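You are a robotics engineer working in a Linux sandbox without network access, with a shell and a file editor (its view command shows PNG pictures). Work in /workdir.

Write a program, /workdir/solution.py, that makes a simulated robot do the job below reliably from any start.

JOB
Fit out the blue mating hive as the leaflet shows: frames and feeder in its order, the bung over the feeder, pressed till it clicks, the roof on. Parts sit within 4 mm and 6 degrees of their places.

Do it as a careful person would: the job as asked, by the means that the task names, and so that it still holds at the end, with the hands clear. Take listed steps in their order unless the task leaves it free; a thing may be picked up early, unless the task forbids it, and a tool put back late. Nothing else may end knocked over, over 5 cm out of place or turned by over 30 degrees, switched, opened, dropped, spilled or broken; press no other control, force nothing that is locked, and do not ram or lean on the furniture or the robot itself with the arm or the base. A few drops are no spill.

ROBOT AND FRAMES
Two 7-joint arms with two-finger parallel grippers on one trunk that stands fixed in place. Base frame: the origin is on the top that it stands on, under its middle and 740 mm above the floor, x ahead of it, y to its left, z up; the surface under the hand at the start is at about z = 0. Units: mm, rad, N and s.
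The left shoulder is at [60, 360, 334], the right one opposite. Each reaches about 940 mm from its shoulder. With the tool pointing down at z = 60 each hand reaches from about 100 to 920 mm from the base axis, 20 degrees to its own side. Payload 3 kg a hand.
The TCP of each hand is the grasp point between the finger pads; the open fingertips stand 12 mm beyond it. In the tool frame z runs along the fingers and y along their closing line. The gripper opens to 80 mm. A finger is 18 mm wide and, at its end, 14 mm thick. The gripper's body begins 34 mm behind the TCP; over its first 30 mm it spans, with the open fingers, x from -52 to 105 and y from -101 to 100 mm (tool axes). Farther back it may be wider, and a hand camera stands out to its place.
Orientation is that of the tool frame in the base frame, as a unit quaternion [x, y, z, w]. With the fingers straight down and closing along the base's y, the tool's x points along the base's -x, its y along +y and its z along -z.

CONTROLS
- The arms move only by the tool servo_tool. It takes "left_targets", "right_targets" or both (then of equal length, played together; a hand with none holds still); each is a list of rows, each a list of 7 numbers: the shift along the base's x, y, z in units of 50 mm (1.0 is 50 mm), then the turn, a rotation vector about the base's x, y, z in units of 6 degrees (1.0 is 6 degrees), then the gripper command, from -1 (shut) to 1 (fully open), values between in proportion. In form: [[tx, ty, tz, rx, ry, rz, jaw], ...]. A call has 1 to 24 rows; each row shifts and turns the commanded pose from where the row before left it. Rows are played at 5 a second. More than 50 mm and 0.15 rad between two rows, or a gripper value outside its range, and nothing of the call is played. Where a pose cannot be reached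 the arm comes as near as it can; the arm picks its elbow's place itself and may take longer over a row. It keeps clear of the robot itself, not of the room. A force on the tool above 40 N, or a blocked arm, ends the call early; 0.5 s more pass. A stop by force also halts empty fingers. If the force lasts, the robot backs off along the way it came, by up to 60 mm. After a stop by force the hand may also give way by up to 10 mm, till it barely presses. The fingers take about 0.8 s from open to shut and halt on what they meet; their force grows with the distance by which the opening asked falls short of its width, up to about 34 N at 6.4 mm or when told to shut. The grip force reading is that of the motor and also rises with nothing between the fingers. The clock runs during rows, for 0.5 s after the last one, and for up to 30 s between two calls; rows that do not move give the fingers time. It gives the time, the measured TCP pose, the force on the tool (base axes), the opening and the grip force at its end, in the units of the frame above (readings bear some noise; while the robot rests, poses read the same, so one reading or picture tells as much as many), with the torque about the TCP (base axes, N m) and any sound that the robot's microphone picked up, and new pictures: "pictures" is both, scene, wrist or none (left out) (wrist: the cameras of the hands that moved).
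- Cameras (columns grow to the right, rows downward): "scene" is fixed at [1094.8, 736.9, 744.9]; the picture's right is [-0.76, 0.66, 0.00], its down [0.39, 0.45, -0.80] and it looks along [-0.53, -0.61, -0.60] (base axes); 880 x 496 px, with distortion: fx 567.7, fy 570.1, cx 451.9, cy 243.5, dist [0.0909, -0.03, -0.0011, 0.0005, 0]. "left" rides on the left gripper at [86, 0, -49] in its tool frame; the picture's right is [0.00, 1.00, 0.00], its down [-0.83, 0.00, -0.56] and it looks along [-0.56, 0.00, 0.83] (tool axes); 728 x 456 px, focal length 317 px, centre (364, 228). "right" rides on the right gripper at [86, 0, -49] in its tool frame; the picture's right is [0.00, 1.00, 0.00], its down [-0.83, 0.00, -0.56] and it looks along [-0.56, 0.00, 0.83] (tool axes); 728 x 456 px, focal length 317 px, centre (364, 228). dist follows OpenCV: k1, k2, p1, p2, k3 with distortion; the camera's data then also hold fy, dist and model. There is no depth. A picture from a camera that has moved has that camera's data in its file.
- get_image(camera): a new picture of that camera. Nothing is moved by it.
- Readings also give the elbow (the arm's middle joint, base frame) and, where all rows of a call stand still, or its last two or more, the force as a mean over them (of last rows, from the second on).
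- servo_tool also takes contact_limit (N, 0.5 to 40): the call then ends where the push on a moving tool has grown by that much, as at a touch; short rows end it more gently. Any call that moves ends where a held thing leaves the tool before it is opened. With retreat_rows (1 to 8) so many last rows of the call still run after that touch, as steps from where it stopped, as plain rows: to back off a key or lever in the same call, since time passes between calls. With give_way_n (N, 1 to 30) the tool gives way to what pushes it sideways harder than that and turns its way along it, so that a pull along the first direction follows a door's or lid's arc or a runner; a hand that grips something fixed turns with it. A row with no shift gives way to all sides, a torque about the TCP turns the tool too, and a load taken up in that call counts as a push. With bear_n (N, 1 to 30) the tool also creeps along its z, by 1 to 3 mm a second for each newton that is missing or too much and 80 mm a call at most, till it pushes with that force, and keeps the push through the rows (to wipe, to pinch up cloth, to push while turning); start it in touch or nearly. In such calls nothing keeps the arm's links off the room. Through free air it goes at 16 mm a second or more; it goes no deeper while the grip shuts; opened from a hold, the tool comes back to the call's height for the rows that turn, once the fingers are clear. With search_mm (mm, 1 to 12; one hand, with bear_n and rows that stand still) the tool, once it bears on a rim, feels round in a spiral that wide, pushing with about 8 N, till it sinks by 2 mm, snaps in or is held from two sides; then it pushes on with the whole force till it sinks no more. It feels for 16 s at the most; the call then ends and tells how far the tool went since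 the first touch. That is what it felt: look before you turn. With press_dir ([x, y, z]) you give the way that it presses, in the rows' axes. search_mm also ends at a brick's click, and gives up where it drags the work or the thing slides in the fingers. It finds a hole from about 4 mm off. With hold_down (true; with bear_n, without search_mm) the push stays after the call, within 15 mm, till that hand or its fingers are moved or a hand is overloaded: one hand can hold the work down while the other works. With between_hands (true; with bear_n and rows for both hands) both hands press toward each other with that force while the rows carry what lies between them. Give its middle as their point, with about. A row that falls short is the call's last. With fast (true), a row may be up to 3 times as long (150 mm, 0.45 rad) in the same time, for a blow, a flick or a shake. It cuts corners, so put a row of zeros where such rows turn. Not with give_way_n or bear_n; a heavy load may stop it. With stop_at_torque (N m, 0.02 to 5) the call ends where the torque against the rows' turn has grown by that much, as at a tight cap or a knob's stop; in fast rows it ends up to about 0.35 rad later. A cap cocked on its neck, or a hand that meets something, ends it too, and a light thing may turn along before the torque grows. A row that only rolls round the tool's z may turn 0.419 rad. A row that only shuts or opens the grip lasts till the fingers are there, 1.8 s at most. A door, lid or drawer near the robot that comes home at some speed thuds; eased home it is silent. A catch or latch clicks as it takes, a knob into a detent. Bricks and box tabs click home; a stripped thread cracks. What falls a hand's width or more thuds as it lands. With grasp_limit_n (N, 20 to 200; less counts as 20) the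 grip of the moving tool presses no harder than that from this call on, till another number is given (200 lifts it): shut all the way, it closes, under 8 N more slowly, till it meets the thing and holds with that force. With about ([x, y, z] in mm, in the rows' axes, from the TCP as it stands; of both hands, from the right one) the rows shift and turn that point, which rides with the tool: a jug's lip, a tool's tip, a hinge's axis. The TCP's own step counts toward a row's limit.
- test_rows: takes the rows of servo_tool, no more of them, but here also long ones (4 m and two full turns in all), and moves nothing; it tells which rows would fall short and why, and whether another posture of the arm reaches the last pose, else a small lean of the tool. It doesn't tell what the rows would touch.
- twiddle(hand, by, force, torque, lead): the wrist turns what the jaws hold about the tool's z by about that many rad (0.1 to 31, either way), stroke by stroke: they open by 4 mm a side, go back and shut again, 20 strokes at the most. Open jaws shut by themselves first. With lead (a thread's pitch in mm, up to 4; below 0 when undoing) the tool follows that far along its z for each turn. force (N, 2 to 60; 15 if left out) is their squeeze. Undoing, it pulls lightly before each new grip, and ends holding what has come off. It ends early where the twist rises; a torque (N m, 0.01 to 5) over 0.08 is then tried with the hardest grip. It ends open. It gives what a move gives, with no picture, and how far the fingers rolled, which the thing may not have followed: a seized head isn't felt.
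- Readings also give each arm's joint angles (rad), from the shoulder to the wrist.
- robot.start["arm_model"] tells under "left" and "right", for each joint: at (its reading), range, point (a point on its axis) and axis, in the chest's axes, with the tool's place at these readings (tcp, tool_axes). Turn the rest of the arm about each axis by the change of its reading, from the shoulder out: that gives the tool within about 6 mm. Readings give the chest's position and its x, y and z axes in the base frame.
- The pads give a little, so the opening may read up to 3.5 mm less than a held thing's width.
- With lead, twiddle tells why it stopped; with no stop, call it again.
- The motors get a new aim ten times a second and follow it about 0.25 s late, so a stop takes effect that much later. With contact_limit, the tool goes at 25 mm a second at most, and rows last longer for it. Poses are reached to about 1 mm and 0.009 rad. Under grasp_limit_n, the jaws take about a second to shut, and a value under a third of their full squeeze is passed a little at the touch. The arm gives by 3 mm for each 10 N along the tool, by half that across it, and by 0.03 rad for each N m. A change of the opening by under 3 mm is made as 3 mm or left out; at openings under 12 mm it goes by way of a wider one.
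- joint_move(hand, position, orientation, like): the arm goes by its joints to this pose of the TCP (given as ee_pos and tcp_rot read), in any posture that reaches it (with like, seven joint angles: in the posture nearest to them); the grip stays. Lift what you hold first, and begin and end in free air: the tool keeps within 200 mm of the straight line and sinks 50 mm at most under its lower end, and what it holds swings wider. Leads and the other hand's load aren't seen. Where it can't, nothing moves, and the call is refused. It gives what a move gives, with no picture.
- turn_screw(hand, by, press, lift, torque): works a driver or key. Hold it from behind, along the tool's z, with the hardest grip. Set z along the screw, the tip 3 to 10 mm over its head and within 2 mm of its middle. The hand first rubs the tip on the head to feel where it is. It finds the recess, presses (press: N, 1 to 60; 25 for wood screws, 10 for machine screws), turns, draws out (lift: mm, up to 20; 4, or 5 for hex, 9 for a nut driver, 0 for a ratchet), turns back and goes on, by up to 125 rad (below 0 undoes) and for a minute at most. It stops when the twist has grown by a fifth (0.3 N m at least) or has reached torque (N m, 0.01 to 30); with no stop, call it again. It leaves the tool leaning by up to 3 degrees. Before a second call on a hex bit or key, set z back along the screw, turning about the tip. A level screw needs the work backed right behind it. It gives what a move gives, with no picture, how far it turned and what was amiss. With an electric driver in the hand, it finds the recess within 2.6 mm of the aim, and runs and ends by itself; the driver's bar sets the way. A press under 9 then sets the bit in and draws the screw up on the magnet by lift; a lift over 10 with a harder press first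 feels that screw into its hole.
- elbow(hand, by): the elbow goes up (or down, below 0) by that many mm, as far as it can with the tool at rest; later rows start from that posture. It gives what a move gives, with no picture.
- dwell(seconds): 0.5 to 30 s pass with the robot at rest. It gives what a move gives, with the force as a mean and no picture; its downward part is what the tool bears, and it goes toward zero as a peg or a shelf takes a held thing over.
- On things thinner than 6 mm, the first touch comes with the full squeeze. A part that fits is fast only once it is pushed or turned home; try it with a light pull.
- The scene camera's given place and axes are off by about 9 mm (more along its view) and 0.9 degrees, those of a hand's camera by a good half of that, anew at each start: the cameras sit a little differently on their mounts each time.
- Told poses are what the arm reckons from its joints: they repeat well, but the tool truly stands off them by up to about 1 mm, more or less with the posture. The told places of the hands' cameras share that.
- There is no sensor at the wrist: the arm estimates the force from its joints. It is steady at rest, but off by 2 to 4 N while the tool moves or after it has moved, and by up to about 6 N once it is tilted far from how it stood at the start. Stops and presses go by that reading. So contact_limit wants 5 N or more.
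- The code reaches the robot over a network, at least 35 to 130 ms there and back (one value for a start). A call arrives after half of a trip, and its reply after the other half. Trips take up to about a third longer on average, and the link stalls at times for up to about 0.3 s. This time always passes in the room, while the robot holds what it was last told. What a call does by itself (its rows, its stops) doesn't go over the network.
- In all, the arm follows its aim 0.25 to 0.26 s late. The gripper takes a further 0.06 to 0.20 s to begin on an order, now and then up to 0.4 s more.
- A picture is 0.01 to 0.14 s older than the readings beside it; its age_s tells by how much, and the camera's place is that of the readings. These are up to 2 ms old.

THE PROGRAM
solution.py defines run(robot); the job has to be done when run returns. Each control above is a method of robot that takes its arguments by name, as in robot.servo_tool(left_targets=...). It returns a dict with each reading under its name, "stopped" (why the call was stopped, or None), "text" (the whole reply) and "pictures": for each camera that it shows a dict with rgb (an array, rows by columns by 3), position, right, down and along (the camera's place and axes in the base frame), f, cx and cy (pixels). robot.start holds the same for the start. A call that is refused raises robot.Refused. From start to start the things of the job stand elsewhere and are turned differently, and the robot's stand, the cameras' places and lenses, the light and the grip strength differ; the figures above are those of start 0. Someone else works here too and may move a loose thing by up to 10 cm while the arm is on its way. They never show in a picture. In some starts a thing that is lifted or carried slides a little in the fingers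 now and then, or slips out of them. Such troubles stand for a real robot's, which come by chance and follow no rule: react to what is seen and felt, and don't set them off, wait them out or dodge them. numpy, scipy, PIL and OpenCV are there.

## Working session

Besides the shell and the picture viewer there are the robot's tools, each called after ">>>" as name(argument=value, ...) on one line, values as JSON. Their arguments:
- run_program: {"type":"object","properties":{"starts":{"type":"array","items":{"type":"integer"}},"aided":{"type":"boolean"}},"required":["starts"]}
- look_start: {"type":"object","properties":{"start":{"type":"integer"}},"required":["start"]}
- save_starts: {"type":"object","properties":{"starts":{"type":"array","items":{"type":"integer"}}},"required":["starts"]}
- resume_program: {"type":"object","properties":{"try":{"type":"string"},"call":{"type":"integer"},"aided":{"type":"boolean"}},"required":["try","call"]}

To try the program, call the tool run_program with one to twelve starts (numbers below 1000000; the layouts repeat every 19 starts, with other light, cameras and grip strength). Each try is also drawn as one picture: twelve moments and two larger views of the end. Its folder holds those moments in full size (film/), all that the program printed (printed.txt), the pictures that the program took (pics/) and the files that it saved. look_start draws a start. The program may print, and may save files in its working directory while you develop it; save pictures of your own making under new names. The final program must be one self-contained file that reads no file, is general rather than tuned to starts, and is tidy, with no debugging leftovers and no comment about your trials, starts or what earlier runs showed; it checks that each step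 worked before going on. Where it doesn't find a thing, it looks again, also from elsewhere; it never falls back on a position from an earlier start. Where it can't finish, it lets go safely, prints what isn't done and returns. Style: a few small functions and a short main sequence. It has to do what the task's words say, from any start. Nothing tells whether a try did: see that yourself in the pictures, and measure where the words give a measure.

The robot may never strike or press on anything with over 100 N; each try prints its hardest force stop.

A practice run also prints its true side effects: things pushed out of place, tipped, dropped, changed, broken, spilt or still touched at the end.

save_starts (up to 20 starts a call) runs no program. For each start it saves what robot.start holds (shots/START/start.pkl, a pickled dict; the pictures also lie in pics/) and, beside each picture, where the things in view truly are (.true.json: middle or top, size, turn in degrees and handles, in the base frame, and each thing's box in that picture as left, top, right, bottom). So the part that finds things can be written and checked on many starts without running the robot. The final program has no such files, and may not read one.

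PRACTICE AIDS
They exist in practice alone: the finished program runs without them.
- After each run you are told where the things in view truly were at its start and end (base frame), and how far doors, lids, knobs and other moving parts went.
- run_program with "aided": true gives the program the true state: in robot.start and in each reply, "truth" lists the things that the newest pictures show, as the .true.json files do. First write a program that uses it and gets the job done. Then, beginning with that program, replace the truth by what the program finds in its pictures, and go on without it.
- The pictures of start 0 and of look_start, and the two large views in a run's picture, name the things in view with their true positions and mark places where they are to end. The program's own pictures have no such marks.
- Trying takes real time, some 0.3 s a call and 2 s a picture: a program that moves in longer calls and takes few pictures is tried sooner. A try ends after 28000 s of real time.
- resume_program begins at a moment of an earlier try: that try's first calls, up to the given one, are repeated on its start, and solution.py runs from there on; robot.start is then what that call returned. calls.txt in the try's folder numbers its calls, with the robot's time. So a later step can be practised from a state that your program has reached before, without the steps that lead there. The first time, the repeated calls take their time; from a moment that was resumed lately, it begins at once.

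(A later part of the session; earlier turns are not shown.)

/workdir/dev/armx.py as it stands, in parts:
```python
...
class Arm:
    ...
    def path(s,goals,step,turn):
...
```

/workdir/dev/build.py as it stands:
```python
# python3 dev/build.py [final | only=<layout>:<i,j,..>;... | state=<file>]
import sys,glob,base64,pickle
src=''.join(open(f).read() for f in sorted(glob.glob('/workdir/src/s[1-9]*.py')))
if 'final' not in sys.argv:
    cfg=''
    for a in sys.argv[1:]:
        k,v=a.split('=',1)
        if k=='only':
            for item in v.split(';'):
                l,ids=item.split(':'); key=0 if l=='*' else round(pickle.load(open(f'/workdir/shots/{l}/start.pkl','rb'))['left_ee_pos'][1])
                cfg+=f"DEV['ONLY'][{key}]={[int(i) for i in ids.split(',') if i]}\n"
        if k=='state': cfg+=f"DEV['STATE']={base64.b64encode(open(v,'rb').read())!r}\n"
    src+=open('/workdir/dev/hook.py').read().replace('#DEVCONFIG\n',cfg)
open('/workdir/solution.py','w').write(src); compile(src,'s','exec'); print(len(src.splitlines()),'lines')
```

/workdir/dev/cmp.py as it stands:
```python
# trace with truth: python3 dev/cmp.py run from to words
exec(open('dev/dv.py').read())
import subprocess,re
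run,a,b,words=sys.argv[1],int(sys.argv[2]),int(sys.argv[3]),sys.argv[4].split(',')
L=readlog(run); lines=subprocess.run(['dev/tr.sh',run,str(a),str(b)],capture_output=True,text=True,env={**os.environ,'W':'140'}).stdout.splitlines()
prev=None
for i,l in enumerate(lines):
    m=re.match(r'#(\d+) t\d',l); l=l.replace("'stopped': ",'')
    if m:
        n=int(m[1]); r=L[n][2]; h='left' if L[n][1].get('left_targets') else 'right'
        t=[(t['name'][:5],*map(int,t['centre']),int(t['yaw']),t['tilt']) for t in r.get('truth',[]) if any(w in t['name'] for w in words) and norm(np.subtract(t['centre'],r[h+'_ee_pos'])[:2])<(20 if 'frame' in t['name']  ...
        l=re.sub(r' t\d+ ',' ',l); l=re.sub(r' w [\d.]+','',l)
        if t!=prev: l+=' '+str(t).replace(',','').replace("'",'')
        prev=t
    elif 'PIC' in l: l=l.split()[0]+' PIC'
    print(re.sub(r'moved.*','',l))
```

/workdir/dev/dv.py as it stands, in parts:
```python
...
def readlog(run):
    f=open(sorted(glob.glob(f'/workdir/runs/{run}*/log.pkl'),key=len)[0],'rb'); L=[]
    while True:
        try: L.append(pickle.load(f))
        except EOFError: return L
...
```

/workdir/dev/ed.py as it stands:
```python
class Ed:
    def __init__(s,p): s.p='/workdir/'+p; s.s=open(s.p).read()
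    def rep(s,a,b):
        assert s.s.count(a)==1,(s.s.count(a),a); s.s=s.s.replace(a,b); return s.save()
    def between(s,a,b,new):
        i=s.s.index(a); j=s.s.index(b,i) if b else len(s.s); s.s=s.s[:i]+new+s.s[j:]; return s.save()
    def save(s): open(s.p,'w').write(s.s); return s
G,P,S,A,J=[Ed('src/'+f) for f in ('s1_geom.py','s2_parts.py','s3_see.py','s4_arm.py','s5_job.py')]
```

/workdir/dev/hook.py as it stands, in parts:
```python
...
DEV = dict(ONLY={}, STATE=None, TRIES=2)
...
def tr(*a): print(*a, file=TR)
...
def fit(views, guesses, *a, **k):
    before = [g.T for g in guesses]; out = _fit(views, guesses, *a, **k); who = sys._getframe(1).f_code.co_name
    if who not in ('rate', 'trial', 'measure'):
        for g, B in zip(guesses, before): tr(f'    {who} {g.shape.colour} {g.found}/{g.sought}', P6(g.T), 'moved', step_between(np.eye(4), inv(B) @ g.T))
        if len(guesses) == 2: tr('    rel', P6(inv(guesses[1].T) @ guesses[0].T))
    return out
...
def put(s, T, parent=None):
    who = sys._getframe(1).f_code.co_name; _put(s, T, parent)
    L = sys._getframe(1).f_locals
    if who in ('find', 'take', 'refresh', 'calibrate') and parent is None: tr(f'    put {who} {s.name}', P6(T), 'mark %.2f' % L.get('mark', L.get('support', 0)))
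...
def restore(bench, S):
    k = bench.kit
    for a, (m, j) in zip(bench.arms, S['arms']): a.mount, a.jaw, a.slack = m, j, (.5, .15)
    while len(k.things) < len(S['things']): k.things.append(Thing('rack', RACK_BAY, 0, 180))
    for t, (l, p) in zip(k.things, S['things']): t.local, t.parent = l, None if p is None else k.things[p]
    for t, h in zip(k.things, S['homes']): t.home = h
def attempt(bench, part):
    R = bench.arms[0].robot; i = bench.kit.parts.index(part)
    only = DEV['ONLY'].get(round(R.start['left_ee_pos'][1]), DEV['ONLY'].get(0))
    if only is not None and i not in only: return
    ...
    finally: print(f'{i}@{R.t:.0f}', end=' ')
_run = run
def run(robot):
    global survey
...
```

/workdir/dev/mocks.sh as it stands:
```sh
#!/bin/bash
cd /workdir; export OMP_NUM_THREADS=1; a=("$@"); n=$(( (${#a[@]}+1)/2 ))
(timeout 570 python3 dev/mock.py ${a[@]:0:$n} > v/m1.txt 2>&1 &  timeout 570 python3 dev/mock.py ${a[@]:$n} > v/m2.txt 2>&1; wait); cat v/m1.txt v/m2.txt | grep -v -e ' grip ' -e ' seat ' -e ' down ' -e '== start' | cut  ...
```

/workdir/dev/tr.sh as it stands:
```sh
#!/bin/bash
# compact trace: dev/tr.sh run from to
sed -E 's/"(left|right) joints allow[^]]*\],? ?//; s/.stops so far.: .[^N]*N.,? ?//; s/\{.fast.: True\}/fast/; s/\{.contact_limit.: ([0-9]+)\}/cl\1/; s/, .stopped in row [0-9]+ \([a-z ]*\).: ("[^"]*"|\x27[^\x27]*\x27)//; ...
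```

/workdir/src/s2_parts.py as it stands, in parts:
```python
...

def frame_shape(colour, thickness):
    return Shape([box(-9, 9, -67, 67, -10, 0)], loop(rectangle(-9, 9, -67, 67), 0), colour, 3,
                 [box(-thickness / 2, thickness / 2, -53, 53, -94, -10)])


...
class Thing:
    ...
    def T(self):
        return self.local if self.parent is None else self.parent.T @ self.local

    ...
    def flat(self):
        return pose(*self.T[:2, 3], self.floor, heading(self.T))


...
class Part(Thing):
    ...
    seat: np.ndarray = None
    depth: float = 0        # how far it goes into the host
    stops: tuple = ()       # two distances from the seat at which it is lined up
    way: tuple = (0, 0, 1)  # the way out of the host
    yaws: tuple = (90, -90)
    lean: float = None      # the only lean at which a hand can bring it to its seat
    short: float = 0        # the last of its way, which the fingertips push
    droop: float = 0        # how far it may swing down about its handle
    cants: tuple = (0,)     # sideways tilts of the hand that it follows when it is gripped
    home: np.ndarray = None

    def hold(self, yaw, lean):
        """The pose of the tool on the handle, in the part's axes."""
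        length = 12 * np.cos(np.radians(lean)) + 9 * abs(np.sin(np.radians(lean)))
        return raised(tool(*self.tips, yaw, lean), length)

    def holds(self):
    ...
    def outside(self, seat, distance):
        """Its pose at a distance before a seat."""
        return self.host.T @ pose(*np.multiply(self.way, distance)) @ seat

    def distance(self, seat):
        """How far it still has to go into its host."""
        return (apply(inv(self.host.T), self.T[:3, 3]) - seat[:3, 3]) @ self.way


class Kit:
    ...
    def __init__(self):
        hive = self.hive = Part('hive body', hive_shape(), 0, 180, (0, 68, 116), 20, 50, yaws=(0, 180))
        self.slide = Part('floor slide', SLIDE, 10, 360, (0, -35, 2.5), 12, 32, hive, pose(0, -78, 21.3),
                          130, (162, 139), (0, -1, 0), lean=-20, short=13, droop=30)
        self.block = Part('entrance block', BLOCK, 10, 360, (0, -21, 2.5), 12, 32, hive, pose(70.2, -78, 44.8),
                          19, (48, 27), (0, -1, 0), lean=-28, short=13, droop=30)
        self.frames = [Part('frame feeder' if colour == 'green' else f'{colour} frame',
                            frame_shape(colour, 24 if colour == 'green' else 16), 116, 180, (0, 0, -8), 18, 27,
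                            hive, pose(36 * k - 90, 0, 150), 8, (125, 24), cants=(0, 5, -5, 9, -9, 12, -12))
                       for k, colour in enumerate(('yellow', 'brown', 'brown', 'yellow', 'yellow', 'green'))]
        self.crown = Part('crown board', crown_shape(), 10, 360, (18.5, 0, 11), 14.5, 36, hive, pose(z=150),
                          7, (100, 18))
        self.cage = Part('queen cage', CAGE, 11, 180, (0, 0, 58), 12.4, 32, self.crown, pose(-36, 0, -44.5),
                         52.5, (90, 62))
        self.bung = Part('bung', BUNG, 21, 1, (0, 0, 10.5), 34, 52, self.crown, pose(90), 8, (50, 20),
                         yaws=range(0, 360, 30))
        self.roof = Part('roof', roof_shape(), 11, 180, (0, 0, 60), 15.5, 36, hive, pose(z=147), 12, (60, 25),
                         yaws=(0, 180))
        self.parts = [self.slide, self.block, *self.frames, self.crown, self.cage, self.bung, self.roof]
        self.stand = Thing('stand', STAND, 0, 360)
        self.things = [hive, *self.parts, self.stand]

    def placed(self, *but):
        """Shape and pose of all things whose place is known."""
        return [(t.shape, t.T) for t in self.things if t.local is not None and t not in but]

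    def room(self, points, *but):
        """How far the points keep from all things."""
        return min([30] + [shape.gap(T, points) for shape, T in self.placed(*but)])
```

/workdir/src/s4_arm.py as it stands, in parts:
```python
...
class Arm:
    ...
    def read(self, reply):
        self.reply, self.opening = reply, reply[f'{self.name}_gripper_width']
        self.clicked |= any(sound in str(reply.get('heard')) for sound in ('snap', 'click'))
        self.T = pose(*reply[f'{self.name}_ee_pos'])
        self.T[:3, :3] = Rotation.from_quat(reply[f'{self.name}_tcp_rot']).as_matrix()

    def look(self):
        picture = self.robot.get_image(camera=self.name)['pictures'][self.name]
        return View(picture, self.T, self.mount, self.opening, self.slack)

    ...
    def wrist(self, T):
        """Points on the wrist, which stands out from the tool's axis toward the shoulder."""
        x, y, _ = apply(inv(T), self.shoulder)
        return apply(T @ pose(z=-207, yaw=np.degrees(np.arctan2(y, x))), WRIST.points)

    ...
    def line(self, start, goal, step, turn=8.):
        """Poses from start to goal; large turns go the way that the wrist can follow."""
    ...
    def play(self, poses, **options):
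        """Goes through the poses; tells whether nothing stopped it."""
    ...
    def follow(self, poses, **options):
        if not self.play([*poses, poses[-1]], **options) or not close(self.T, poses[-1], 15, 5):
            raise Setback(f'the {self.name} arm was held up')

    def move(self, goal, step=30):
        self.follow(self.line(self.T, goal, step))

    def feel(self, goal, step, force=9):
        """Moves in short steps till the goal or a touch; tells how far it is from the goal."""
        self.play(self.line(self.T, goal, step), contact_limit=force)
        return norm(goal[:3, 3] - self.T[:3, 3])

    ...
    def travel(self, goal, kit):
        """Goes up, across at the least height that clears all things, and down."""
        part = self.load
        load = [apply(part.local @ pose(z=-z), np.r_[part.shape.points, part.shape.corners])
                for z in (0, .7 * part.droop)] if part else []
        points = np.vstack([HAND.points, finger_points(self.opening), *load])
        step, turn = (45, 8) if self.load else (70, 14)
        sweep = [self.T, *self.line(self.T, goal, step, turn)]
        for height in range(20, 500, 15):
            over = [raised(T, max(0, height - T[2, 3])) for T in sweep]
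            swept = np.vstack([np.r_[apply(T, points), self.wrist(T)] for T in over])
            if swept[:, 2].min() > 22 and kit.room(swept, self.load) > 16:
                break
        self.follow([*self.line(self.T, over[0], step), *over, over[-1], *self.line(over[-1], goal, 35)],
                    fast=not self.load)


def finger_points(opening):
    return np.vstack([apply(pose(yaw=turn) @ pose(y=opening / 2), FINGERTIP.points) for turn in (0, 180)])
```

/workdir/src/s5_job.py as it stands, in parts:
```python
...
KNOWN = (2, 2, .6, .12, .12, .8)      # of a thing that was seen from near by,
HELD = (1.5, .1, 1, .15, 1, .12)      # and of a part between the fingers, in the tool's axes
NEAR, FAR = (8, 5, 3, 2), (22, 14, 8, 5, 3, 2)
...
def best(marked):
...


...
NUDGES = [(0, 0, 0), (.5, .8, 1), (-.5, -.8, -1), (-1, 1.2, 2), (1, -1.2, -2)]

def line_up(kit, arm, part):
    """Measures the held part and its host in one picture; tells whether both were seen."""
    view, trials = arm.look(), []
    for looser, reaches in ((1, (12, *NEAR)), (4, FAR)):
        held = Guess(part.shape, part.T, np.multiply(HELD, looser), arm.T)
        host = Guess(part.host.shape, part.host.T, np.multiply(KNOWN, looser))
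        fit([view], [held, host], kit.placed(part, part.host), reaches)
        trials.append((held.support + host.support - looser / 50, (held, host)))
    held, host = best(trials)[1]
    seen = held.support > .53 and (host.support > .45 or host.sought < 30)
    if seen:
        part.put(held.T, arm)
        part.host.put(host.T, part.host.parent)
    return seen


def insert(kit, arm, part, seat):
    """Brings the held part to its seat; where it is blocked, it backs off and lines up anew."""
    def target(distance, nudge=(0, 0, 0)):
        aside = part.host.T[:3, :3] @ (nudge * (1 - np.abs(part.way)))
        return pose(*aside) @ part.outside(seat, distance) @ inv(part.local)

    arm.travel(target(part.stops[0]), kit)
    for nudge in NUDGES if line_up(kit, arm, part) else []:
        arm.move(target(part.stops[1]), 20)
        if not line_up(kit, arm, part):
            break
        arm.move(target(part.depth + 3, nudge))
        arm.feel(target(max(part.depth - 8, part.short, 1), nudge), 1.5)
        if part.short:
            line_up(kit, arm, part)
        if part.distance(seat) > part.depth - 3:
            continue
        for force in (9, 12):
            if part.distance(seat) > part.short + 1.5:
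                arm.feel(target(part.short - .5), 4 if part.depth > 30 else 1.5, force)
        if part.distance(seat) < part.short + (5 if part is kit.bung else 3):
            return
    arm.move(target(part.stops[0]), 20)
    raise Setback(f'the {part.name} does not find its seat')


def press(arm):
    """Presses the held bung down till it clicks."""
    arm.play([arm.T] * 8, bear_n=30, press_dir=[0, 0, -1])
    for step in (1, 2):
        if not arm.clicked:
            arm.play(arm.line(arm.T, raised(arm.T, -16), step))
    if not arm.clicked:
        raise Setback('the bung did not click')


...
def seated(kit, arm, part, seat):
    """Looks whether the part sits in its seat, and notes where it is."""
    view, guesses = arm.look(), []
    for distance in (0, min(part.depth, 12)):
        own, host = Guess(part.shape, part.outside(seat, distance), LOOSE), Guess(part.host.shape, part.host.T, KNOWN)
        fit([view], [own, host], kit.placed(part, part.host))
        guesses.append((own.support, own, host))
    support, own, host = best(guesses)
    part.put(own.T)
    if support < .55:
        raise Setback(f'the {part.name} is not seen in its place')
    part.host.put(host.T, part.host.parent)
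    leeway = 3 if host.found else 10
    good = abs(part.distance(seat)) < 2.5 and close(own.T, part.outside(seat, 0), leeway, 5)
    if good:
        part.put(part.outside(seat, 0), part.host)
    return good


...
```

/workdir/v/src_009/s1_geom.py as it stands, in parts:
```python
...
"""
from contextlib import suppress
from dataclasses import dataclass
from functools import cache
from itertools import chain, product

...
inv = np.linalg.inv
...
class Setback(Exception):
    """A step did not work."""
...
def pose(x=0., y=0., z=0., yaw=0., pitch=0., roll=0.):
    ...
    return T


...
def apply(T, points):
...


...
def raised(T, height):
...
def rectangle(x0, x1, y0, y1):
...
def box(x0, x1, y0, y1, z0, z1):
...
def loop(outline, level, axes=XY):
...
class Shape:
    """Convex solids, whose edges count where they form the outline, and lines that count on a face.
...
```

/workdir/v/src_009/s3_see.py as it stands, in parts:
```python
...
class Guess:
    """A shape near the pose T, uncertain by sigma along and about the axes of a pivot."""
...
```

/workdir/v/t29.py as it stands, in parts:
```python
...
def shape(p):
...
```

```bash
cd /workdir && export OMP_NUM_THREADS=1 && python3 - <<'E'
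exec(open('dev/dv.py').read())
L=readlog('009_start34')
for n in list(range(10,18))+list(range(36,51)):
    r=L[n][2]
    if L[n][0]=='servo_tool' and L[n][1].get('right_targets'): print(n,r['right_ee_pos'],r['right_elbow'],r['right_force'],np.round(r['right_joint angles'],1),[(t['centre'],t['yaw']) for t in r['truth'] if 'leaf' in t['name']])
print([t for t in L[35][2]['truth'] if 'leaf' in t['name']])
# lowest elbows in all runs
for d in sorted(os.path.dirname(f) for f in glob.glob('runs/0[01][09]*/log.pkl')):
    L=readlog(d.split('/')[-1]); out=[]
    for h in ('left','right'):
        E=np.array([r[h+'_elbow']+r[h+'_ee_pos']+[n] for n,(nm,a,r) in enumerate(L) if nm=='servo_tool']); out.append(E[E[:,2].argmin()].astype(int))
    print(d[5:],*out)
E
```

```text
13 [239.5, 257.9, 315.5] [174.2, -210.0, 600.9] [-2.0, 0.9, 0.8] [ 0.6  0.4  0.8  1.7 -0.3  1.2  1.1] [([217.0, -89.0, 133.0], 97.0)]
15 [341.2, 264.4, 332.5] [217.9, -155.1, 533.1] [-0.2, 2.0, -0.2] [ 0.7  0.7  0.8  1.2 -0.7  1.7 -0.5] [([217.0, -89.0, 133.0], 97.0)]
17 [376.3, 319.8, 328.1] [253.0, -166.0, 511.9] [-1.8, 0.1, -0.5] [ 0.5  0.8  1.   1.2 -0.9  1.4 -2. ] []
39 [344.0, 352.0, 187.5] [108.9, -61.0, 455.9] [-2.0, 1.3, 0.5] [-1.6 -1.   2.5  1.1  0.6  1.2  1.3] []
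41 [344.3, 352.2, 163.4] [104.1, -55.2, 443.0] [-2.1, 0.3, 0.1] [-1.5 -1.   2.4  1.1  0.6  1.2  1.2] []
42 [343.3, 352.2, 127.9] [112.0, -53.8, 435.0] [-1.3, 1.1, 0.4] [-1.6 -1.   2.5  1.1  0.6  1.1  1.3] []
43 [343.3, 352.3, 128.3] [112.0, -53.8, 435.0] [-1.7, 1.1, 0.3] [-1.6 -1.   2.5  1.1  0.6  1.1  1.3] []
44 [343.3, 352.4, 152.0] [104.8, -55.0, 441.9] [-0.6, 1.1, -9.3] [-1.6 -1.   2.5  1.1  0.6  1.2  1.3] []
45 [305.8, 250.2, 153.4] [80.9, -118.0, 552.0] [-1.4, 0.8, -9.1] [-1.5 -0.6  2.6  1.8  0.4  0.9 -0.6] [([227.0, -105.0, 133.0], 93.0)]
46 [307.0, 251.2, 128.3] [81.9, -107.1, 540.0] [-1.0, -0.6, -5.0] [-1.5 -0.7  2.6  1.8  0.4  0.8 -0.6] [([227.0, -105.0, 133.0], 93.0)]
47 [307.8, 251.1, 126.8] [83.0, -107.1, 539.0] [-1.8, 0.0, 1.1] [-1.5 -0.7  2.6  1.8  0.4  0.8 -0.6] [([227.0, -105.0, 133.0], 93.0)]
48 [307.5, 250.9, 197.3] [63.0, -124.9, 561.0] [0.3, 0.7, 0.5] [-1.4 -0.6  2.4  1.7  0.4  1.  -0.6] [([227.0, -105.0, 133.0], 93.0)]
49 [320.7, -600.4, 429.3] [-121.1, -597.1, 467.1] [-1.0, 1.5, -1.4] [-2.4  1.3  2.3  2.3 -0.8  1.9  0.1] []
[{'name': 'hive leaflet', 'centre': [217.0, -89.0, 133.0], 'size': [420.0, 193.0, 265.0], 'yaw': 97.0, 'tilt': 0, 'foot_top_z': [0.0, 265.0]}]
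009_start19 [360 241 384 676   0  38  41] [ 292 -173  466  621   98   28   61]
009_start20 [378 372 408 645 111  28  55] [-127 -584  481  320 -599  429  278]
009_start21 [386 365 349 551 -21  61  77] [ 270 -608  367  650 -331   81  206]
009_start22 [-170  252  539  305  182  315   13] [ 298 -191  481  486  249  303   10]
009_start23 [376 383 408 712 178  27  36] [ 240 -186  543  451  258  322   10]
009_start26 [-183  246  519  291  183  314   13] [ 261 -189  525  476  241  327   10]
009_start31 [373 381 425 668 162  27  48] [ 255 -191  534  466  252  311   10]
009_start34 [-232  287  460  240  239  315   20] [112 -53 435 343 352 127  42]
010_start38 [374 274 361 677   0  38  41] [ 348 -254  443  548   68   63   65]
010_start39 [378 368 406 647 109  27  49] [-131 -577  486  318 -599  430  258]
010_start40 [385 365 346 552 -22  61  77] [ 268 -610  361  650 -330   80  245]
010_start41 [362 447 421 667 216  38  51] [ 265 -189  522  486  236  314   10]
010_start42 [ 198   74  411  598 -152   81  251] [ 246 -181  534  454  264  322   10]
010_start43 [-242  261  408  220  230  315   16] [-106 -620  440  320 -599  429  172]
010_start44 [ 92  41 394 443  43 270 307] [ 250 -170  519  483  263  322   10]
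010_start45 [ 162   53  380  517 -253   84  248] [ 257 -188  529  472  243  314   10]
010_start46 [168  57 395 388 394 260 333] [ 241 -172  531  435  280  310   10]
010_start47 [ 200   75  411  557 -216   82  235] [ 249 -182  532  465  259  310   10]
010_start48 [352 365 480 617  50  26  39] [-121 -597  466  320 -600  429  248]
010_start49 [ 354  230  386  616 -132   24   41] [ 354 -227  382  670   16   39   54]
```

```bash
cd /workdir && export OMP_NUM_THREADS=1 && python3 - <<'E'
exec(open('dev/ed.py').read())
P.rep('''    return Shape([box(-9, 9, -67, 67, -10, 0)], loop(rectangle(-9, 9, -67, 67), 0), colour, 3,''','''    return Shape([box(-9, 9, -67, 67, -10, 0)], loop(rectangle(-9, 9, -67, 67), 0)[1::2], colour, 3,''') if 'def frame_shape' in P.s else G.rep('''loop(rectangle(-9, 9, -67, 67), 0), colour, 3,''','''loop(rectangle(-9, 9, -67, 67), 0)[1::2], colour, 3,''')
A.between("        step, turn = (45, 8) if self.load else (70, 14)","def finger_points",'''        sweep = [self.T, *self.line(self.T, goal, 18, 6)]

        def over(poses, height):
            return [raised(T, max(0, height - T[2, 3])) for T in poses]

        def clear(height):
            swept = np.vstack([np.r_[apply(T, points), self.wrist(T)] for T in over(sweep, height)])
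            return swept[:, 2].min() > 22 and kit.room(swept, part) > 16

        step, turn = (45, 8) if part else (60, 14)
        across = over([self.T, *self.line(self.T, goal, step, turn)], bisect(range(500), False, key=clear))
        self.follow([*self.line(self.T, across[0], step), *across, across[-1], *self.line(across[-1], goal, 35)],
                    fast=not part)


''')
G.rep("from contextlib import suppress\n","from bisect import bisect\nfrom contextlib import suppress\n")
J.between("def line_up(","def press(",'''def line_up(kit, arm, part):
    """Measures the held part and its host in one picture; tells whether both were seen."""
    view, trials = arm.look(), []
    for looser, reaches in ((1, (12, *NEAR)), (4, FAR)):
        held = Guess(part.shape, part.T, np.multiply(HELD, looser), arm.T)
        host = Guess(part.host.shape, part.host.flat(), np.multiply(KNOWN, (looser, looser, 1, 1, 1, looser)))
        fit([view], [held, host], kit.placed(part, part.host), reaches)
        trials.append((held.support + host.support - looser / 40, (held, host)))
    held, host = best(trials)[1]
    seen = held.support > .53 and (host.support > .45 or host.sought < 30)
    if seen:
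        part.put(held.T, arm)
        part.host.put(host.T, part.host.parent)
    return seen


def enter_corner_first(arm, part, seat, nudge):
    """Lowers one corner of a snug board into its host, draws it into the host's corner and levels it."""
    corner = pose(*part.shape.corners.max(0)[:2])
    steps = (-3, 13, 2, 4), (-3, 3, 2, 4), (2.5, 3, 2, 4), (2.5, 3, 0, 4), (2.5, 3, 0, 0), (1, -1, 0, 0)
    poses = [part.outside(seat, height) @ corner @ pose(aside, aside, 0, 0, pitch, -roll) @ inv(corner) @ inv(part.local)
             for aside, height, pitch, roll in steps]
    arm.move(poses[0])
    arm.play([T for A, B in pairwise(poses) for T in [*arm.line(A, B, 2.5, 1), B]], contact_limit=14)


def enter_straight(arm, part, seat, nudge):
    """Moves the part in along its way, a little aside by the nudge."""
    def target(distance):
        aside = part.host.T[:3, :3] @ (nudge * (1 - np.abs(part.way)))
        return pose(*aside) @ part.outside(seat, distance) @ inv(part.local)

    arm.move(target(part.stops[1] - 3))
    arm.feel(target(max(part.depth - 8, part.short, 1)), 1.8, 7 if part.peg else 9)
    if part.peg and part.distance(seat) > part.depth - 3:
        arm.play([arm.T] * 3, bear_n=8, search_mm=3, press_dir=[0, 0, -1])
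        nudge = apply(inv(part.host.T), part.T[:3, 3]) - seat[:3, 3]
    if part.distance(seat) < part.depth - 3:
        for force in (9, 12):
            if part.distance(seat) > part.short + 1.5 + 3 * (part.depth == 8 and part.peg):
                arm.feel(target(part.short - .5), 4 if part.depth > 30 else 1.5, force)


def insert(kit, arm, part, seat):
    """Brings the held part to its seat; where it is blocked, it backs off and lines up anew."""
    far, near = part.stops
    enter = enter_corner_first if part is kit.crown else enter_straight
    arm.travel(part.outside(seat, far) @ inv(part.local), kit)
    for nudge in NUDGES if line_up(kit, arm, part) else []:
        arm.move(part.outside(seat, near) @ inv(part.local), 20)
        if not line_up(kit, arm, part):
            break
        enter(arm, part, seat, nudge)
        if part.distance(seat) < part.short + (5 if part is kit.bung else 2.5):
            return
    arm.move(part.outside(seat, far) @ inv(part.local), 20)
    raise Setback(f'the {part.name} does not find its seat')


''')
G.rep("import chain, product","import chain, pairwise, product")
P.rep("    cants: tuple = (0,) ","    peg: bool = False       # it goes into a hole that can be felt for\n    cants: tuple = (0,) ")
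P.rep("52.5, (90, 62))","52.5, (90, 62), peg=True)")
P.rep("yaws=range(0, 360, 30))","yaws=range(0, 360, 30), peg=True)")
J.rep("        part.put(part.outside(seat, 0), part.host)\n","        part.put(part.outside(seat, 0), part.host)\n        part.floor = part.T[2, 3]\n")
H=Ed('dev/hook.py')
H.rep("    for t, h in zip(k.things, S['homes']): t.home = h\n","    for t, h in zip(k.things, S['homes']): t.home = h\n    for t in k.things:\n        if t.parent is not None: t.floor = t.host.floor + t.seat[2, 3]\n")
H.rep("_run = run\n",'''_insert, _line_up = insert, line_up
def insert(kit, arm, part, seat):
    global line_up
    rng = np.random.default_rng(1); R = arm.robot
    def line_up(kit, arm, part):
        ok = _line_up(kit, arm, part); e = rng.normal(0, 1, 3) * DEV['ERR']; count[0] += 1
        if ok: part.host.put(part.host.T @ pose(e[0], e[1], 0, .4 * e[2]), part.host.parent); tr('    ERR', e)
        return ok
    for k in range(DEV.get('REPEAT', 0)):
        count = [0]
        try: _insert(kit, arm, part, seat); print(f'{count[0] - 1}({part.distance(seat):.1f})', end=' ')
        except Setback: print('X', end=' '); continue
        arm.move(raised(arm.T, part.stops[0] - part.distance(seat)), 15)
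    line_up = _line_up; _insert(kit, arm, part, seat)
_run = run
''')
Ed('dev/build.py').rep("        if k=='state':","        if k=='repeat': cfg+=f\"DEV['REPEAT'],DEV['ERR']={v}\\n\"\n        if k=='state':")
E
python3 --version; ls runs/010_start49/state_* runs/010_start40/state_* runs/010_start43/state_* | tr '\n' ' '; python3 dev/build.py 'only=*:8' state=runs/010_start49/state_8_263.pkl repeat=10,1.0; dev/mocks.sh 0 5
```

```text
Python 3.13.15
runs/010_start40/state_0_23.pkl runs/010_start40/state_10_306.pkl runs/010_start40/state_11_324.pkl runs/010_start40/state_1_69.pkl runs/010_start40/state_2_90.pkl runs/010_start40/state_3_105.pkl runs/010_start40/state_4_120.pkl runs/010_start40/state_5_135.pkl runs/010_start40/state_6_150.pkl runs/010_start40/state_7_166.pkl runs/010_start40/state_8_182.pkl runs/010_start40/state_9_240.pkl runs/010_start43/state_0_32.pkl runs/010_start43/state_10_333.pkl runs/010_start43/state_1_97.pkl runs/010_start43/state_2_119.pkl runs/010_start43/state_3_134.pkl runs/010_start43/state_4_226.pkl runs/010_start43/state_5_241.pkl runs/010_start43/state_6_257.pkl runs/010_start43/state_7_273.pkl runs/010_start43/state_8_290.pkl runs/010_start43/state_9_305.pkl runs/010_start49/state_0_23.pkl runs/010_start49/state_10_333.pkl runs/010_start49/state_11_352.pkl runs/010_start49/state_1_69.pkl runs/010_start49/state_2_90.pkl runs/010_start49/state_3_105.pkl runs/010_start49/state_4_159.pkl runs/010_start49/state_5_211.pkl runs/010_start49/state_6_226.pkl runs/010_start49/state_7_242.pkl runs/010_start49/state_8_263.pkl runs/010_start49/state_9_316.pkl 1229 lines
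END 0 sim 397 calls 174 pics 59 real 34 seated 12 warn 0
   MOCK t=17 !!arms near
END 5 sim 414 calls 191 pics 64 real 40 seated 12 warn 1
```

>>> resume_program(try="010_start49", call=263, aided=true)

```text
start 49: the program ran to its end; ended at 556 s after 84 calls; force stops 0; side effects: none; picture: runs/012_start49/film.png
truly, at the start (base frame, mm): hive body middle [404.0, 12.0, 79.0], turned 91.0 degrees; floor slide middle [615.0, -55.0, 21.0], turned 1.0 degrees; entrance block middle [617.0, 89.0, 20.0], turned 91.0 degrees; yellow wax frame middle [391.0, 339.0, 69.0], turned 75.0 degrees; brown comb frame middle [371.0, 262.0, 69.0], turned 75.0 degrees; brown comb frame middle [412.0, 417.0, 69.0], turned 75.0 degrees; yellow wax frame middle [422.0, 455.0, 69.0], turned 75.0 degrees; yellow wax frame middle [381.0, 300.0, 69.0], turned 75.0 degrees; frame feeder middle [402.0, 378.0, 69.0], turned 75.0 degrees; crown board middle [571.0, 313.0, 24.0], turned 75.0 degrees; queen cage middle [644.0, -215.0, 46.0], turned -75.0 degrees; hive roof middle [474.0, -453.0, 49.0], turned -78.0 degrees; cork bung middle [473.0, -242.0, 32.0], turned 91.0 degrees; front hive board middle [614.0, -9.0, 5.0], turned 91.0 degrees; right hive board middle [484.0, 336.0, 54.0], turned 75.0 degrees; left hive board middle [514.0, -350.0, 33.0], turned 91.0 degrees
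truly, at the end (base frame, mm): hive body middle [402.0, 14.0, 79.0], turned 92.0 degrees; floor slide middle [429.0, 14.0, 31.0], turned 92.0 degrees; entrance block middle [474.0, 87.0, 54.0], turned 92.0 degrees; brown comb frame middle [396.0, -41.0, 103.0], turned 92.0 degrees; frame feeder middle [389.0, 103.0, 103.0], turned 92.0 degrees; crown board middle [392.0, 14.0, 164.0], turned 92.0 degrees; queen cage middle [644.0, -215.0, 46.0], turned -75.0 degrees; hive roof middle [474.0, -453.0, 49.0], turned -78.0 degrees; cork bung middle [473.0, -242.0, 32.0], turned 91.0 degrees; new carrot seed tin middle [230.0, 730.0, 141.0], turned 106.0 degrees; stone dish middle [420.0, 750.0, 146.0], turned 166.0 degrees; new spinach seed tin middle [230.0, 782.0, 141.0], turned 88.0 degrees; new squash seed tin middle [230.0, 834.0, 141.0], turned 85.0 degrees
1(0.0) 1(0.2) 1(0.5) 1(0.3) 1(1.0) X 1(0.5) 1(0.7) 1(0.2) 1(1.1) 8@552
```

```bash
cd /workdir && export OMP_NUM_THREADS=1 && python3 dev/cmp.py 012_start49 30 52 crown,body | cut -c1-150; grep -c enter_corner runs/012_start49/trace.txt; grep "enter_corner_first l" runs/012_start49/trace.txt | sed -E 's/.*F (\[[^]]*\]).*/\1/' | tr '\n' ' '
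```

```text
#30 insert>insert>move l6 [394.5 28.4 192.6 1.4 15.7 0.1] F [-0.4 0.1 -0.8]  [(hive  404 12 79 92 0) (crown 395 11 182 91 0)]
#31 PIC
 line_up wood 178/195 [395.1 10 167.8 91.3 0 -0.4] 
 line_up blue 99/121 [395.2 10.8 0 91.8 0 0] 
 rel [-0.7 0 167.8 -0.5 0 -0.4]
 line_up wood 181/196 [395.1 10.2 167.9 91.3 0 -0.4] 
 line_up blue 98/121 [395.1 11.1 -0.1 91.8 0 0] 
 rel [-0.9 0 168 -0.5 0 -0.4]
 ERR [-0.3 1.3 1]
#32 insert>insert>enter_corner_first>move l2 [395 27 196.1 1.7 12.1 -2] F [-0.7 0.2 -2.2]  [(hive  404 12 79 92 0) (crown 397 9 186 92 4)]
#33 insert>insert>enter_corner_first l24 cl14 [392.8 29.7 175.1 2.4 16.1 0.1] F [1.7 0.7 1]  [(hive  404 13 79 92 0) (crown 394 12 164 92 0)]
#34 insert>move l8 [391.9 29.5 273.2 2.3 16.3 0.1] F [-0.8 -0.1 -2.5]  [(hive  404 13 79 92 0) (crown 393 12 262 92 0)]
#35 insert>insert>travel l6 [393.3 29.3 274.9 2.3 16.3 0.1] F [-1.1 0.2 -2.7]  [(hive  404 13 79 92 0) (crown 394 12 264 92 0)]
#36 PIC
 line_up wood 158/196 [394.1 11 250.1 92.2 0 0.2] 
 line_up blue 143/143 [394.2 11.6 0.2 92.1 0 0] 
 rel [-0.6 0.2 249.9 0.1 0 0.2]
 line_up wood 162/196 [394.1 11.1 250.1 92.1 0 0.2] 
 line_up blue 143/143 [394.2 11.8 0.2 92.1 0 0] 
 rel [-0.7 0.2 249.9 0 0 0.1]
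 ERR [-2.7 -1.9 -0.2]
#37 insert>insert>move l6 [395.2 27.3 193.2 2.4 15.8 0.1] F [-0.6 1.4 -1.2]  [(hive  404 13 79 92 0) (crown 396 9 182 92 0)]
#38 PIC
 line_up wood 182/196 [396.1 9 168.5 92.2 0 -0.5] 
 line_up blue 5/66 [397.4 9 0 92 0 0] 
 rel [0.1 1.3 168.5 0.2 0 -0.5]
 line_up wood 185/196 [396.2 9.1 168.7 92.2 0 -0.5] 
 line_up blue 106/122 [394.1 12.4 -0.2 92.2 0 0] 
 rel [-3.3 -2 169 -0.1 0 -0.5]
 ERR [-0.4 0.2 0.2]
#39 insert>insert>enter_corner_first>move l2 [394.5 27.7 195.1 1.9 12.4 -1.6] F [-0.7 0.6 -2.3]  [(hive  404 13 79 92 0) (crown 396 10 185 92 4)]
#40 insert>insert>enter_corner_first l24 cl14 [392 31.2 175.2 2.5 16.2 0] F [-2.4 0.6 4.2]  [(hive  403 13 79 93 0) (crown 393 14 164 93 0)]
#41 insert>move l8 [391.6 31.2 272.3 2.6 16 -0.1] F [-0.2 0.7 -3.4]  [(hive  403 13 79 93 0) (crown 393 14 261 93 0)]
#42 insert>insert>travel l6 [393.8 30.2 274.8 2.7 16.7 0.2] F [-1 1.1 -3.1]  [(hive  403 13 79 93 0) (crown 395 12 264 93 1)]
#43 PIC
 line_up wood 163/196 [394.6 12.1 250.1 92.4 -0.1 0.5] 
 line_up blue 138/145 [393.8 12.5 0.2 92.3 0 0] 
 rel [-0.5 -0.7 249.9 0.1 -0.1 0.5]
 line_up wood 160/196 [394.6 12.2 249.9 92.5 -0.2 0.5] 
 line_up blue 139/144 [393.8 12.8 0.2 92.4 0 0] 
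 rel [-0.6 -0.7 249.8 0.1 -0.2 0.5]
 ERR [2.1 -1.1 -0.4]
#44 insert>insert>move l6 [393.4 32 192 2.7 16.1 0] F [-1.3 0.1 -1.9]  [(hive  403 13 79 93 0) (crown 395 14 181 93 0)]
#45 PIC
 line_up wood 185/196 [394.3 13.8 167.4 92.5 0 -0.2] 
 line_up blue 51/113 [394.8 13.2 -0.1 92.9 0 0] 
 rel [0.7 0.5 167.5 -0.5 0 -0.2]
 line_up wood 187/196 [394.3 14 167.4 92.5 0 -0.2] 
 line_up blue 51/111 [394.8 13.2 0.1 93 0 0] 
 rel [0.8 0.5 167.3 -0.5 0 -0.2]
#46 insert>insert>move l6 [394 33.6 275.4 2.3 16 0] F [-0.1 0.4 -2.7]  [(hive  403 13 79 93 0) (crown 395 16 264 92 0)]
#47 insert>insert>travel l6 [394.2 32.8 275.4 2.4 16.3 0.5] F [-0.7 0.9 -2]  [(hive  403 13 79 93 0) (crown 395 15 264 92 1)]
#48 PIC
 line_up wood 155/196 [395.1 14.8 250.5 92.1 -0.4 0.2] 
 line_up blue 143/145 [393.6 12.6 0.3 92.3 0 0] 
 rel [2.2 -1.5 250.3 -0.2 -0.4 0.2]
 line_up wood 156/197 [395 15 250.4 92.2 -0.5 0.2] 
 line_up blue 142/145 [393.5 12.7 0.2 92.4 0 0] 
 rel [2.2 -1.6 250.1 -0.2 -0.5 0.2]
 ERR [-0.5 -1.6 0.2]
#49 insert>insert>move l6 [394 30.1 192.5 2.7 16.1 -0.3] F [-1.1 0.7 -1.7]  [(hive  403 13 79 93 0) (crown 395 13 182 93 0)]
#50 PIC
 line_up wood 183/196 [395 11.8 167.8 92.6 0.3 -0.1] 
 line_up blue 63/122 [395.9 12.3 0.1 92.7 0 0] 
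 rel [-0.4 1 167.8 0 0.3 -0.1]
 line_up wood 180/196 [395 12 167.9 92.7 0.2 -0.1] 
 line_up blue 112/123 [393.8 12.5 -0.2 92.5 0 0] 
 rel [-0.6 -1.2 168 0.2 0.2 -0.1]
 ERR [0.1 -1.2 -0.7]
#51 insert>insert>enter_corner_first>move l2 [395.3 28.8 195.8 1.7 12.4 -2.1] F [-1.2 0.8 -2.3]  [(hive  403 13 79 93 0) (crown 397 11 185 92 4)]
#52 insert>insert>enter_corner_first l24 cl14 [393.5 31.1 175 2.5 16.1 -0.1] F [-3.5 -0.1 3.1]  [(hive  403 13 79 93 0) (crown 395 14 164 93 0)]
20
[-1.1  2.8  3.0] [-2.7  0.5  3.2] [-1.0  0.1  3.9] [1.7 0.7 1.0] [-2.4  0.6  4.2] [-3.5 -0.1  3.1] [-2.6  1.2  3.9] [-1.5  0.1  3.4] [-1.8 -1.4  2.5] [-0.9  1.2  5.2] 
```

```bash
cd /workdir && export OMP_NUM_THREADS=1 && python3 - <<'E'
exec(open('dev/ed.py').read())
J.rep('''    """Measures the held part and its host in one picture; tells whether both were seen."""''','''    """Measures the held part and its host in one picture; tells whether the host is where it was."""''')
J.between("    seen = held.support > .53 and","def enter_corner_first",'''    if held.support < .53:
        arm.move(raised(arm.T, 40))
        raise Setback(f'the {part.name} has shifted in the fingers')
    part.put(held.T, arm)
    if host.support > .55:
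        part.host.put(host.T, part.host.parent)
    return host.support > .55 or host.sought < 30


''')
J.rep('''        if not line_up(kit, arm, part):
            break
        enter(''','''        line_up(kit, arm, part)
        enter(''')
E
python3 dev/build.py 'only=*:9' state=runs/010_start40/state_9_240.pkl repeat=10,0.7
```

```text
1230 lines
```

>>> resume_program(try="010_start40", call=240, aided=true)

```text
start 40: the program ran to its end; ended at 629 s after 122 calls; force stops 0; side effects: none; picture: runs/013_start40/film.png
truly, at the start (base frame, mm): hive body middle [416.0, -93.0, 79.0], turned 90.0 degrees; floor slide middle [612.0, -145.0, 21.0], turned 2.0 degrees; entrance block middle [612.0, -1.0, 20.0], turned 92.0 degrees; yellow wax frame middle [394.0, 207.0, 69.0], turned 92.0 degrees; brown comb frame middle [397.0, 127.0, 69.0], turned 92.0 degrees; brown comb frame middle [392.0, 287.0, 69.0], turned 92.0 degrees; yellow wax frame middle [391.0, 327.0, 69.0], turned 92.0 degrees; yellow wax frame middle [395.0, 167.0, 69.0], turned 92.0 degrees; frame feeder middle [393.0, 247.0, 69.0], turned 92.0 degrees; crown board middle [602.0, 291.0, 24.0], turned 98.0 degrees; queen cage middle [649.0, -331.0, 46.0], turned 85.0 degrees; hive roof middle [494.0, -543.0, 49.0], turned 94.0 degrees; cork bung middle [486.0, -342.0, 32.0], turned 96.0 degrees; front hive board middle [611.0, -99.0, 5.0], turned 92.0 degrees; stone dish middle [420.0, 650.0, 146.0], turned 166.0 degrees; right hive board middle [484.0, 230.0, 54.0], turned 92.0 degrees
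truly, at the end (base frame, mm): hive body middle [413.0, -95.0, 79.0], turned 90.0 degrees; floor slide middle [440.0, -95.0, 31.0], turned 90.0 degrees; entrance block middle [487.0, -25.0, 54.0], turned 90.0 degrees; brown comb frame middle [403.0, -149.0, 103.0], turned 90.0 degrees; frame feeder middle [403.0, -5.0, 103.0], turned 90.0 degrees; crown board middle [404.0, -95.0, 164.0], turned 90.0 degrees; queen cage middle [405.0, -131.0, 142.0], turned 90.0 degrees; hive roof middle [494.0, -543.0, 49.0], turned 94.0 degrees; cork bung middle [486.0, -342.0, 32.0], turned 96.0 degrees; stone dish middle [420.0, 650.0, 146.0], turned 166.0 degrees; hive leaflet middle [232.0, -414.0, 133.0], turned 91.0 degrees
1(-0.2) 1(2.2) 1(2.1) 2(2.3) 1(2.1) 2(2.2) 1(1.8) 1(1.3) 1(0.1) 1(0.4) 9@625
```

```bash
cd /workdir && export OMP_NUM_THREADS=1 && python3 dev/cmp.py 013_start40 8 62 cage,crown | grep -v "line_up\|PIC\|insert>move\|travel" | sed 's/insert>insert>enter_straight//; s/the commanded.*measured one//; s/it sank and bears.*sides/SANK/' | cut -c1-170; python3 v/t32.py 013_start40 11 cage '(200,540,100,456)'
```

```text
 rel [-35.6 0 45.5 0 0.2 -0.1]
 rel [-35.5 3.7 43.8 -0.4 0.5 1.1]
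 ERR [0.2 0.6 0.2]
 rel [-36 0.2 18.5 -0.1 -0.2 -0.2]
 rel [-35.8 0.5 18.7 0.1 0 -0.3]
 ERR [-0.9 0.6 0.3]
#12 >move r2 [408.9 -130.6 235.2 -178.4 0.9 -0.8] F [-1.3 -0.4 0.6]  [(crown 405 -93 164 91 0) (queen 408 -130 200 92 1)]
#13 >feel r8 cl7 [409 -130 228.1 -178.9 0.8 -0.6] F [-1.2 0.4 2.3] {"r7 TOUCH"} [(crown 405 -93 164 91 0) (queen 408 -130 194 91 1)]
#14  r3 {'bear_n': 8, 'search_mm': 3, 'press_dir': [0, 0, -1]} [406.5 -130.7 176.7 -179.2 -0.2 -1] F [0 -0. [(crown 405 -94 164 91 0) (queen 405 -130 142 91 1)]
 rel [-36.1 0.2 45.2 0.2 0.2 0.3]
 rel [-35.5 -0.8 47.4 0.2 0.2 1]
 ERR [-0.4 0.4 0.3]
 rel [-36.9 0.7 17.5 0.3 -0.2 -0.3]
 rel [-36.9 0.7 17.5 0.3 -0.2 -0.3]
 ERR [0.2 0 0.4]
#20 >move r2 [408 -130.2 233.6 -179 1.5 -0.7] F [-0.8 -0.7 -2.8]  [(crown 405 -94 164 91 0) (queen 408 -130 199 91 2)]
#21 >feel r8 cl7 [408 -130 228.1 -179 1.5 -0.7] F [-1.5 -0.7 -1.1] {"r6 TOUCH"} [(crown 405 -94 164 91 0) (queen 408 -130 194 91 2)]
#22  r3 {'bear_n': 8, 'search_mm': 3, 'press_dir': [0, 0, -1]} [405.6 -130.1 176.8 -178.9 0.8 -0.2] F [-0.1 [(crown 405 -93 164 91 0) (queen 405 -130 142 91 1)]
#23 >feel r1 cl9 [405.5 -130.4 177.1 -179.1 1.1 -0.3] F [-0.7 -0.2 -2] {"r1 TOUCH"} [(crown 405 -94 164 91 0) (queen 405 -130 143 91 1)]
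#24 >feel r1 cl12 [405.6 -130.2 177 -178.6 1.2 -0.6] F [0.2 -1.3 6.8] 
 rel [-35.2 -0.2 44.5 0.2 -0.1 0.1]
 rel [-35.2 -0.2 44.4 0.2 -0.2 0]
 ERR [-0.5 -0.1 -0.3]
 rel [-36.9 0 17.5 -0.2 0.1 -0.3]
 rel [-36.9 -0.1 17.6 -0.2 0.1 -0.3]
 ERR [0.4 0 -0.2]
#30 >move r2 [408.6 -130 234.4 -179.2 1.5 -0.9] F [-1.5 -1.7 -1.3]  [(crown 405 -94 164 91 0) (queen 408 -129 200 91 2)]
#31 >feel r9 cl7 [408 -129.4 228.2 -178.9 1.5 -0.6] F [-0.6 -0.3 -2] {"r7 TOUCH"} [(crown 405 -94 164 91 0) (queen 408 -129 194 91 2)]
#32  r3 {'bear_n': 8, 'search_mm': 3, 'press_dir': [0, 0, -1]} [406.1 -129.7 176.7 -178.9 -0.1 -0.2] F [-1  [(crown 405 -93 164 91 0) (queen 405 -129 142 91 0)]
#33 >feel r1 cl9 [405.6 -129.8 177.3 -178.9 1.7 -0.7] F [1.2 0.2 5.5]  [(crown 405 -93 164 91 0) (queen 405 -129 143 91 2)]
#34 >feel r1 cl12 [405.6 -130 177.3 -179.4 1.7 -0.7] F [5.5 0.3 10.6]  [(crown 404 -93 164 91 0) (queen 405 -129 143 91 2)]
 rel [-35.9 -1.5 45.8 0.2 0 -0.7]
 rel [-35.9 -1.6 45.8 0.2 0 -0.8]
 ERR [-0.5 -0.2 0]
 rel [-36.8 0.2 17.7 0.2 0.1 -0.1]
 rel [-36.9 0.2 17.7 0.2 0.1 -0.1]
 ERR [-0.2 0.9 0.7]
#40 >move r2 [407.9 -130.4 233.9 -179 0.6 -0.8] F [-2.7 -1.8 -4.7]  [(crown 404 -94 164 91 0) (queen 407 -130 199 91 2)]
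#41 >feel r9 cl7 [406.9 -131.1 228.1 -178.9 1.2 -0.4] F [-2.9 -0.4 -2.7] {"r6 TOUCH"} [(crown 404 -94 164 91 0) (queen 407 -131 194 91 2)]
#42  r3 {'bear_n': 8, 'search_mm': 3, 'press_dir': [0, 0, -1]} [405.2 -131.1 177.7 -179.7 0.8 -1.7] F [-2.2 [(crown 404 -94 164 91 0) (queen 405 -130 143 90 3)]
#43 >feel r1 cl9 [405.3 -130.3 177.4 -179.4 0.6 -1] F [-1.4 -1.1 -1.7] {"r1 TOUCH"} [(crown 404 -94 164 91 0) (queen 405 -129 143 91 2)]
#44 >feel r1 cl12 [405.2 -130.2 177.5 -178.9 1 -1] F [-2.3 -2.2 6.9] 
 rel [-36.8 0.8 14 0.3 0 -0.6]
 rel [-36.8 0.9 13.9 0.4 -0.1 -0.6]
 ERR [-1.9 -1.3 -0.1]
#47 >move r2 [408.2 -131.7 234.4 -178.7 1.2 -0.8] F [-1.4 0 -2.4]  [(crown 406 -94 164 91 0) (queen 408 -131 200 91 2)]
#48 >feel r9 cl7 [407.4 -131.7 226.9 -179.3 0.7 -0.5] F [-3.9 0.9 -0.1] {"r7 TOUCH"} [(crown 406 -94 164 91 0) (queen 407 -131 192 91 2)]
#49  r3 {'bear_n': 8, 'search_mm': 3, 'press_dir': [0, 0, -1]} [405.1 -130.3 178.9 -179.2 5.2 0.8] F [-1.2  [(crown 406 -94 164 91 0) (queen 407 -130 144 91 6)]
#50 >feel r2 cl9 [407 -130.7 177.9 -179.3 2.1 -0.1] F [-3 1.6 1.6] {"r2 TOUCH"} [(crown 406 -94 164 91 0) (queen 407 -130 143 91 3)]
#51 >feel r2 cl12 [407.4 -130.9 177.7 -179.3 1.3 -0.7] F [-8.7 2.7 7.5]  [(crown 406 -94 164 91 0) (queen 407 -130 143 91 2)]
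 rel [-37.2 0.2 46.2 0.1 0 0.5]
 rel [-37.3 2.2 47 -0.2 -0.2 3]
 ERR [-0.3 0.1 0.2]
 rel [-36.1 0.1 17.3 0.1 -0.1 0.1]
 rel [-36.2 0.6 15.9 0.1 -0.2 -0.4]
 ERR [1.5 -0.8 -0.3]
#57 >move r2 [408 -130.3 233.4 -178.9 4.1 -0.4] F [-1.9 0.3 -3]  [(crown 406 -94 164 91 0) (queen 408 -130 199 91 2)]
#58 >feel r9 cl7 [407.4 -129.8 226.3 -178.9 4.1 0] F [-0.7 -0.2 -3.9] {"r8 TOUCH"} [(crown 406 -94 164 91 0) (queen 407 -130 192 91 2)]
#59  r3 {'bear_n': 8, 'search_mm': 3, 'press_dir': [0, 0, -1]} [404.4 -131.2 176.4 179.1 3.7 -0.5] F [-3.3  [(crown 403 -95 164 90 0) (queen 403 -131 142 89 0)]
#60 >feel r1 cl9 [404.6 -131.8 176.5 179.4 3.8 -0.5] F [-0.9 1 -0.5] {"r1 TOUCH"} [(crown 403 -95 164 90 0) (queen 403 -132 142 89 0)]
#61 >feel r1 cl12 [404.7 -131.6 176.5 -179.6 3.9 -0.3] F [0.8 -0.1 6.8]  [(crown 403 -95 164 90 0) (queen 403 -131 142 91 0)]
11 [('queen ca', [408.0, -129.0, 206.0], 91.0, 1)]
```

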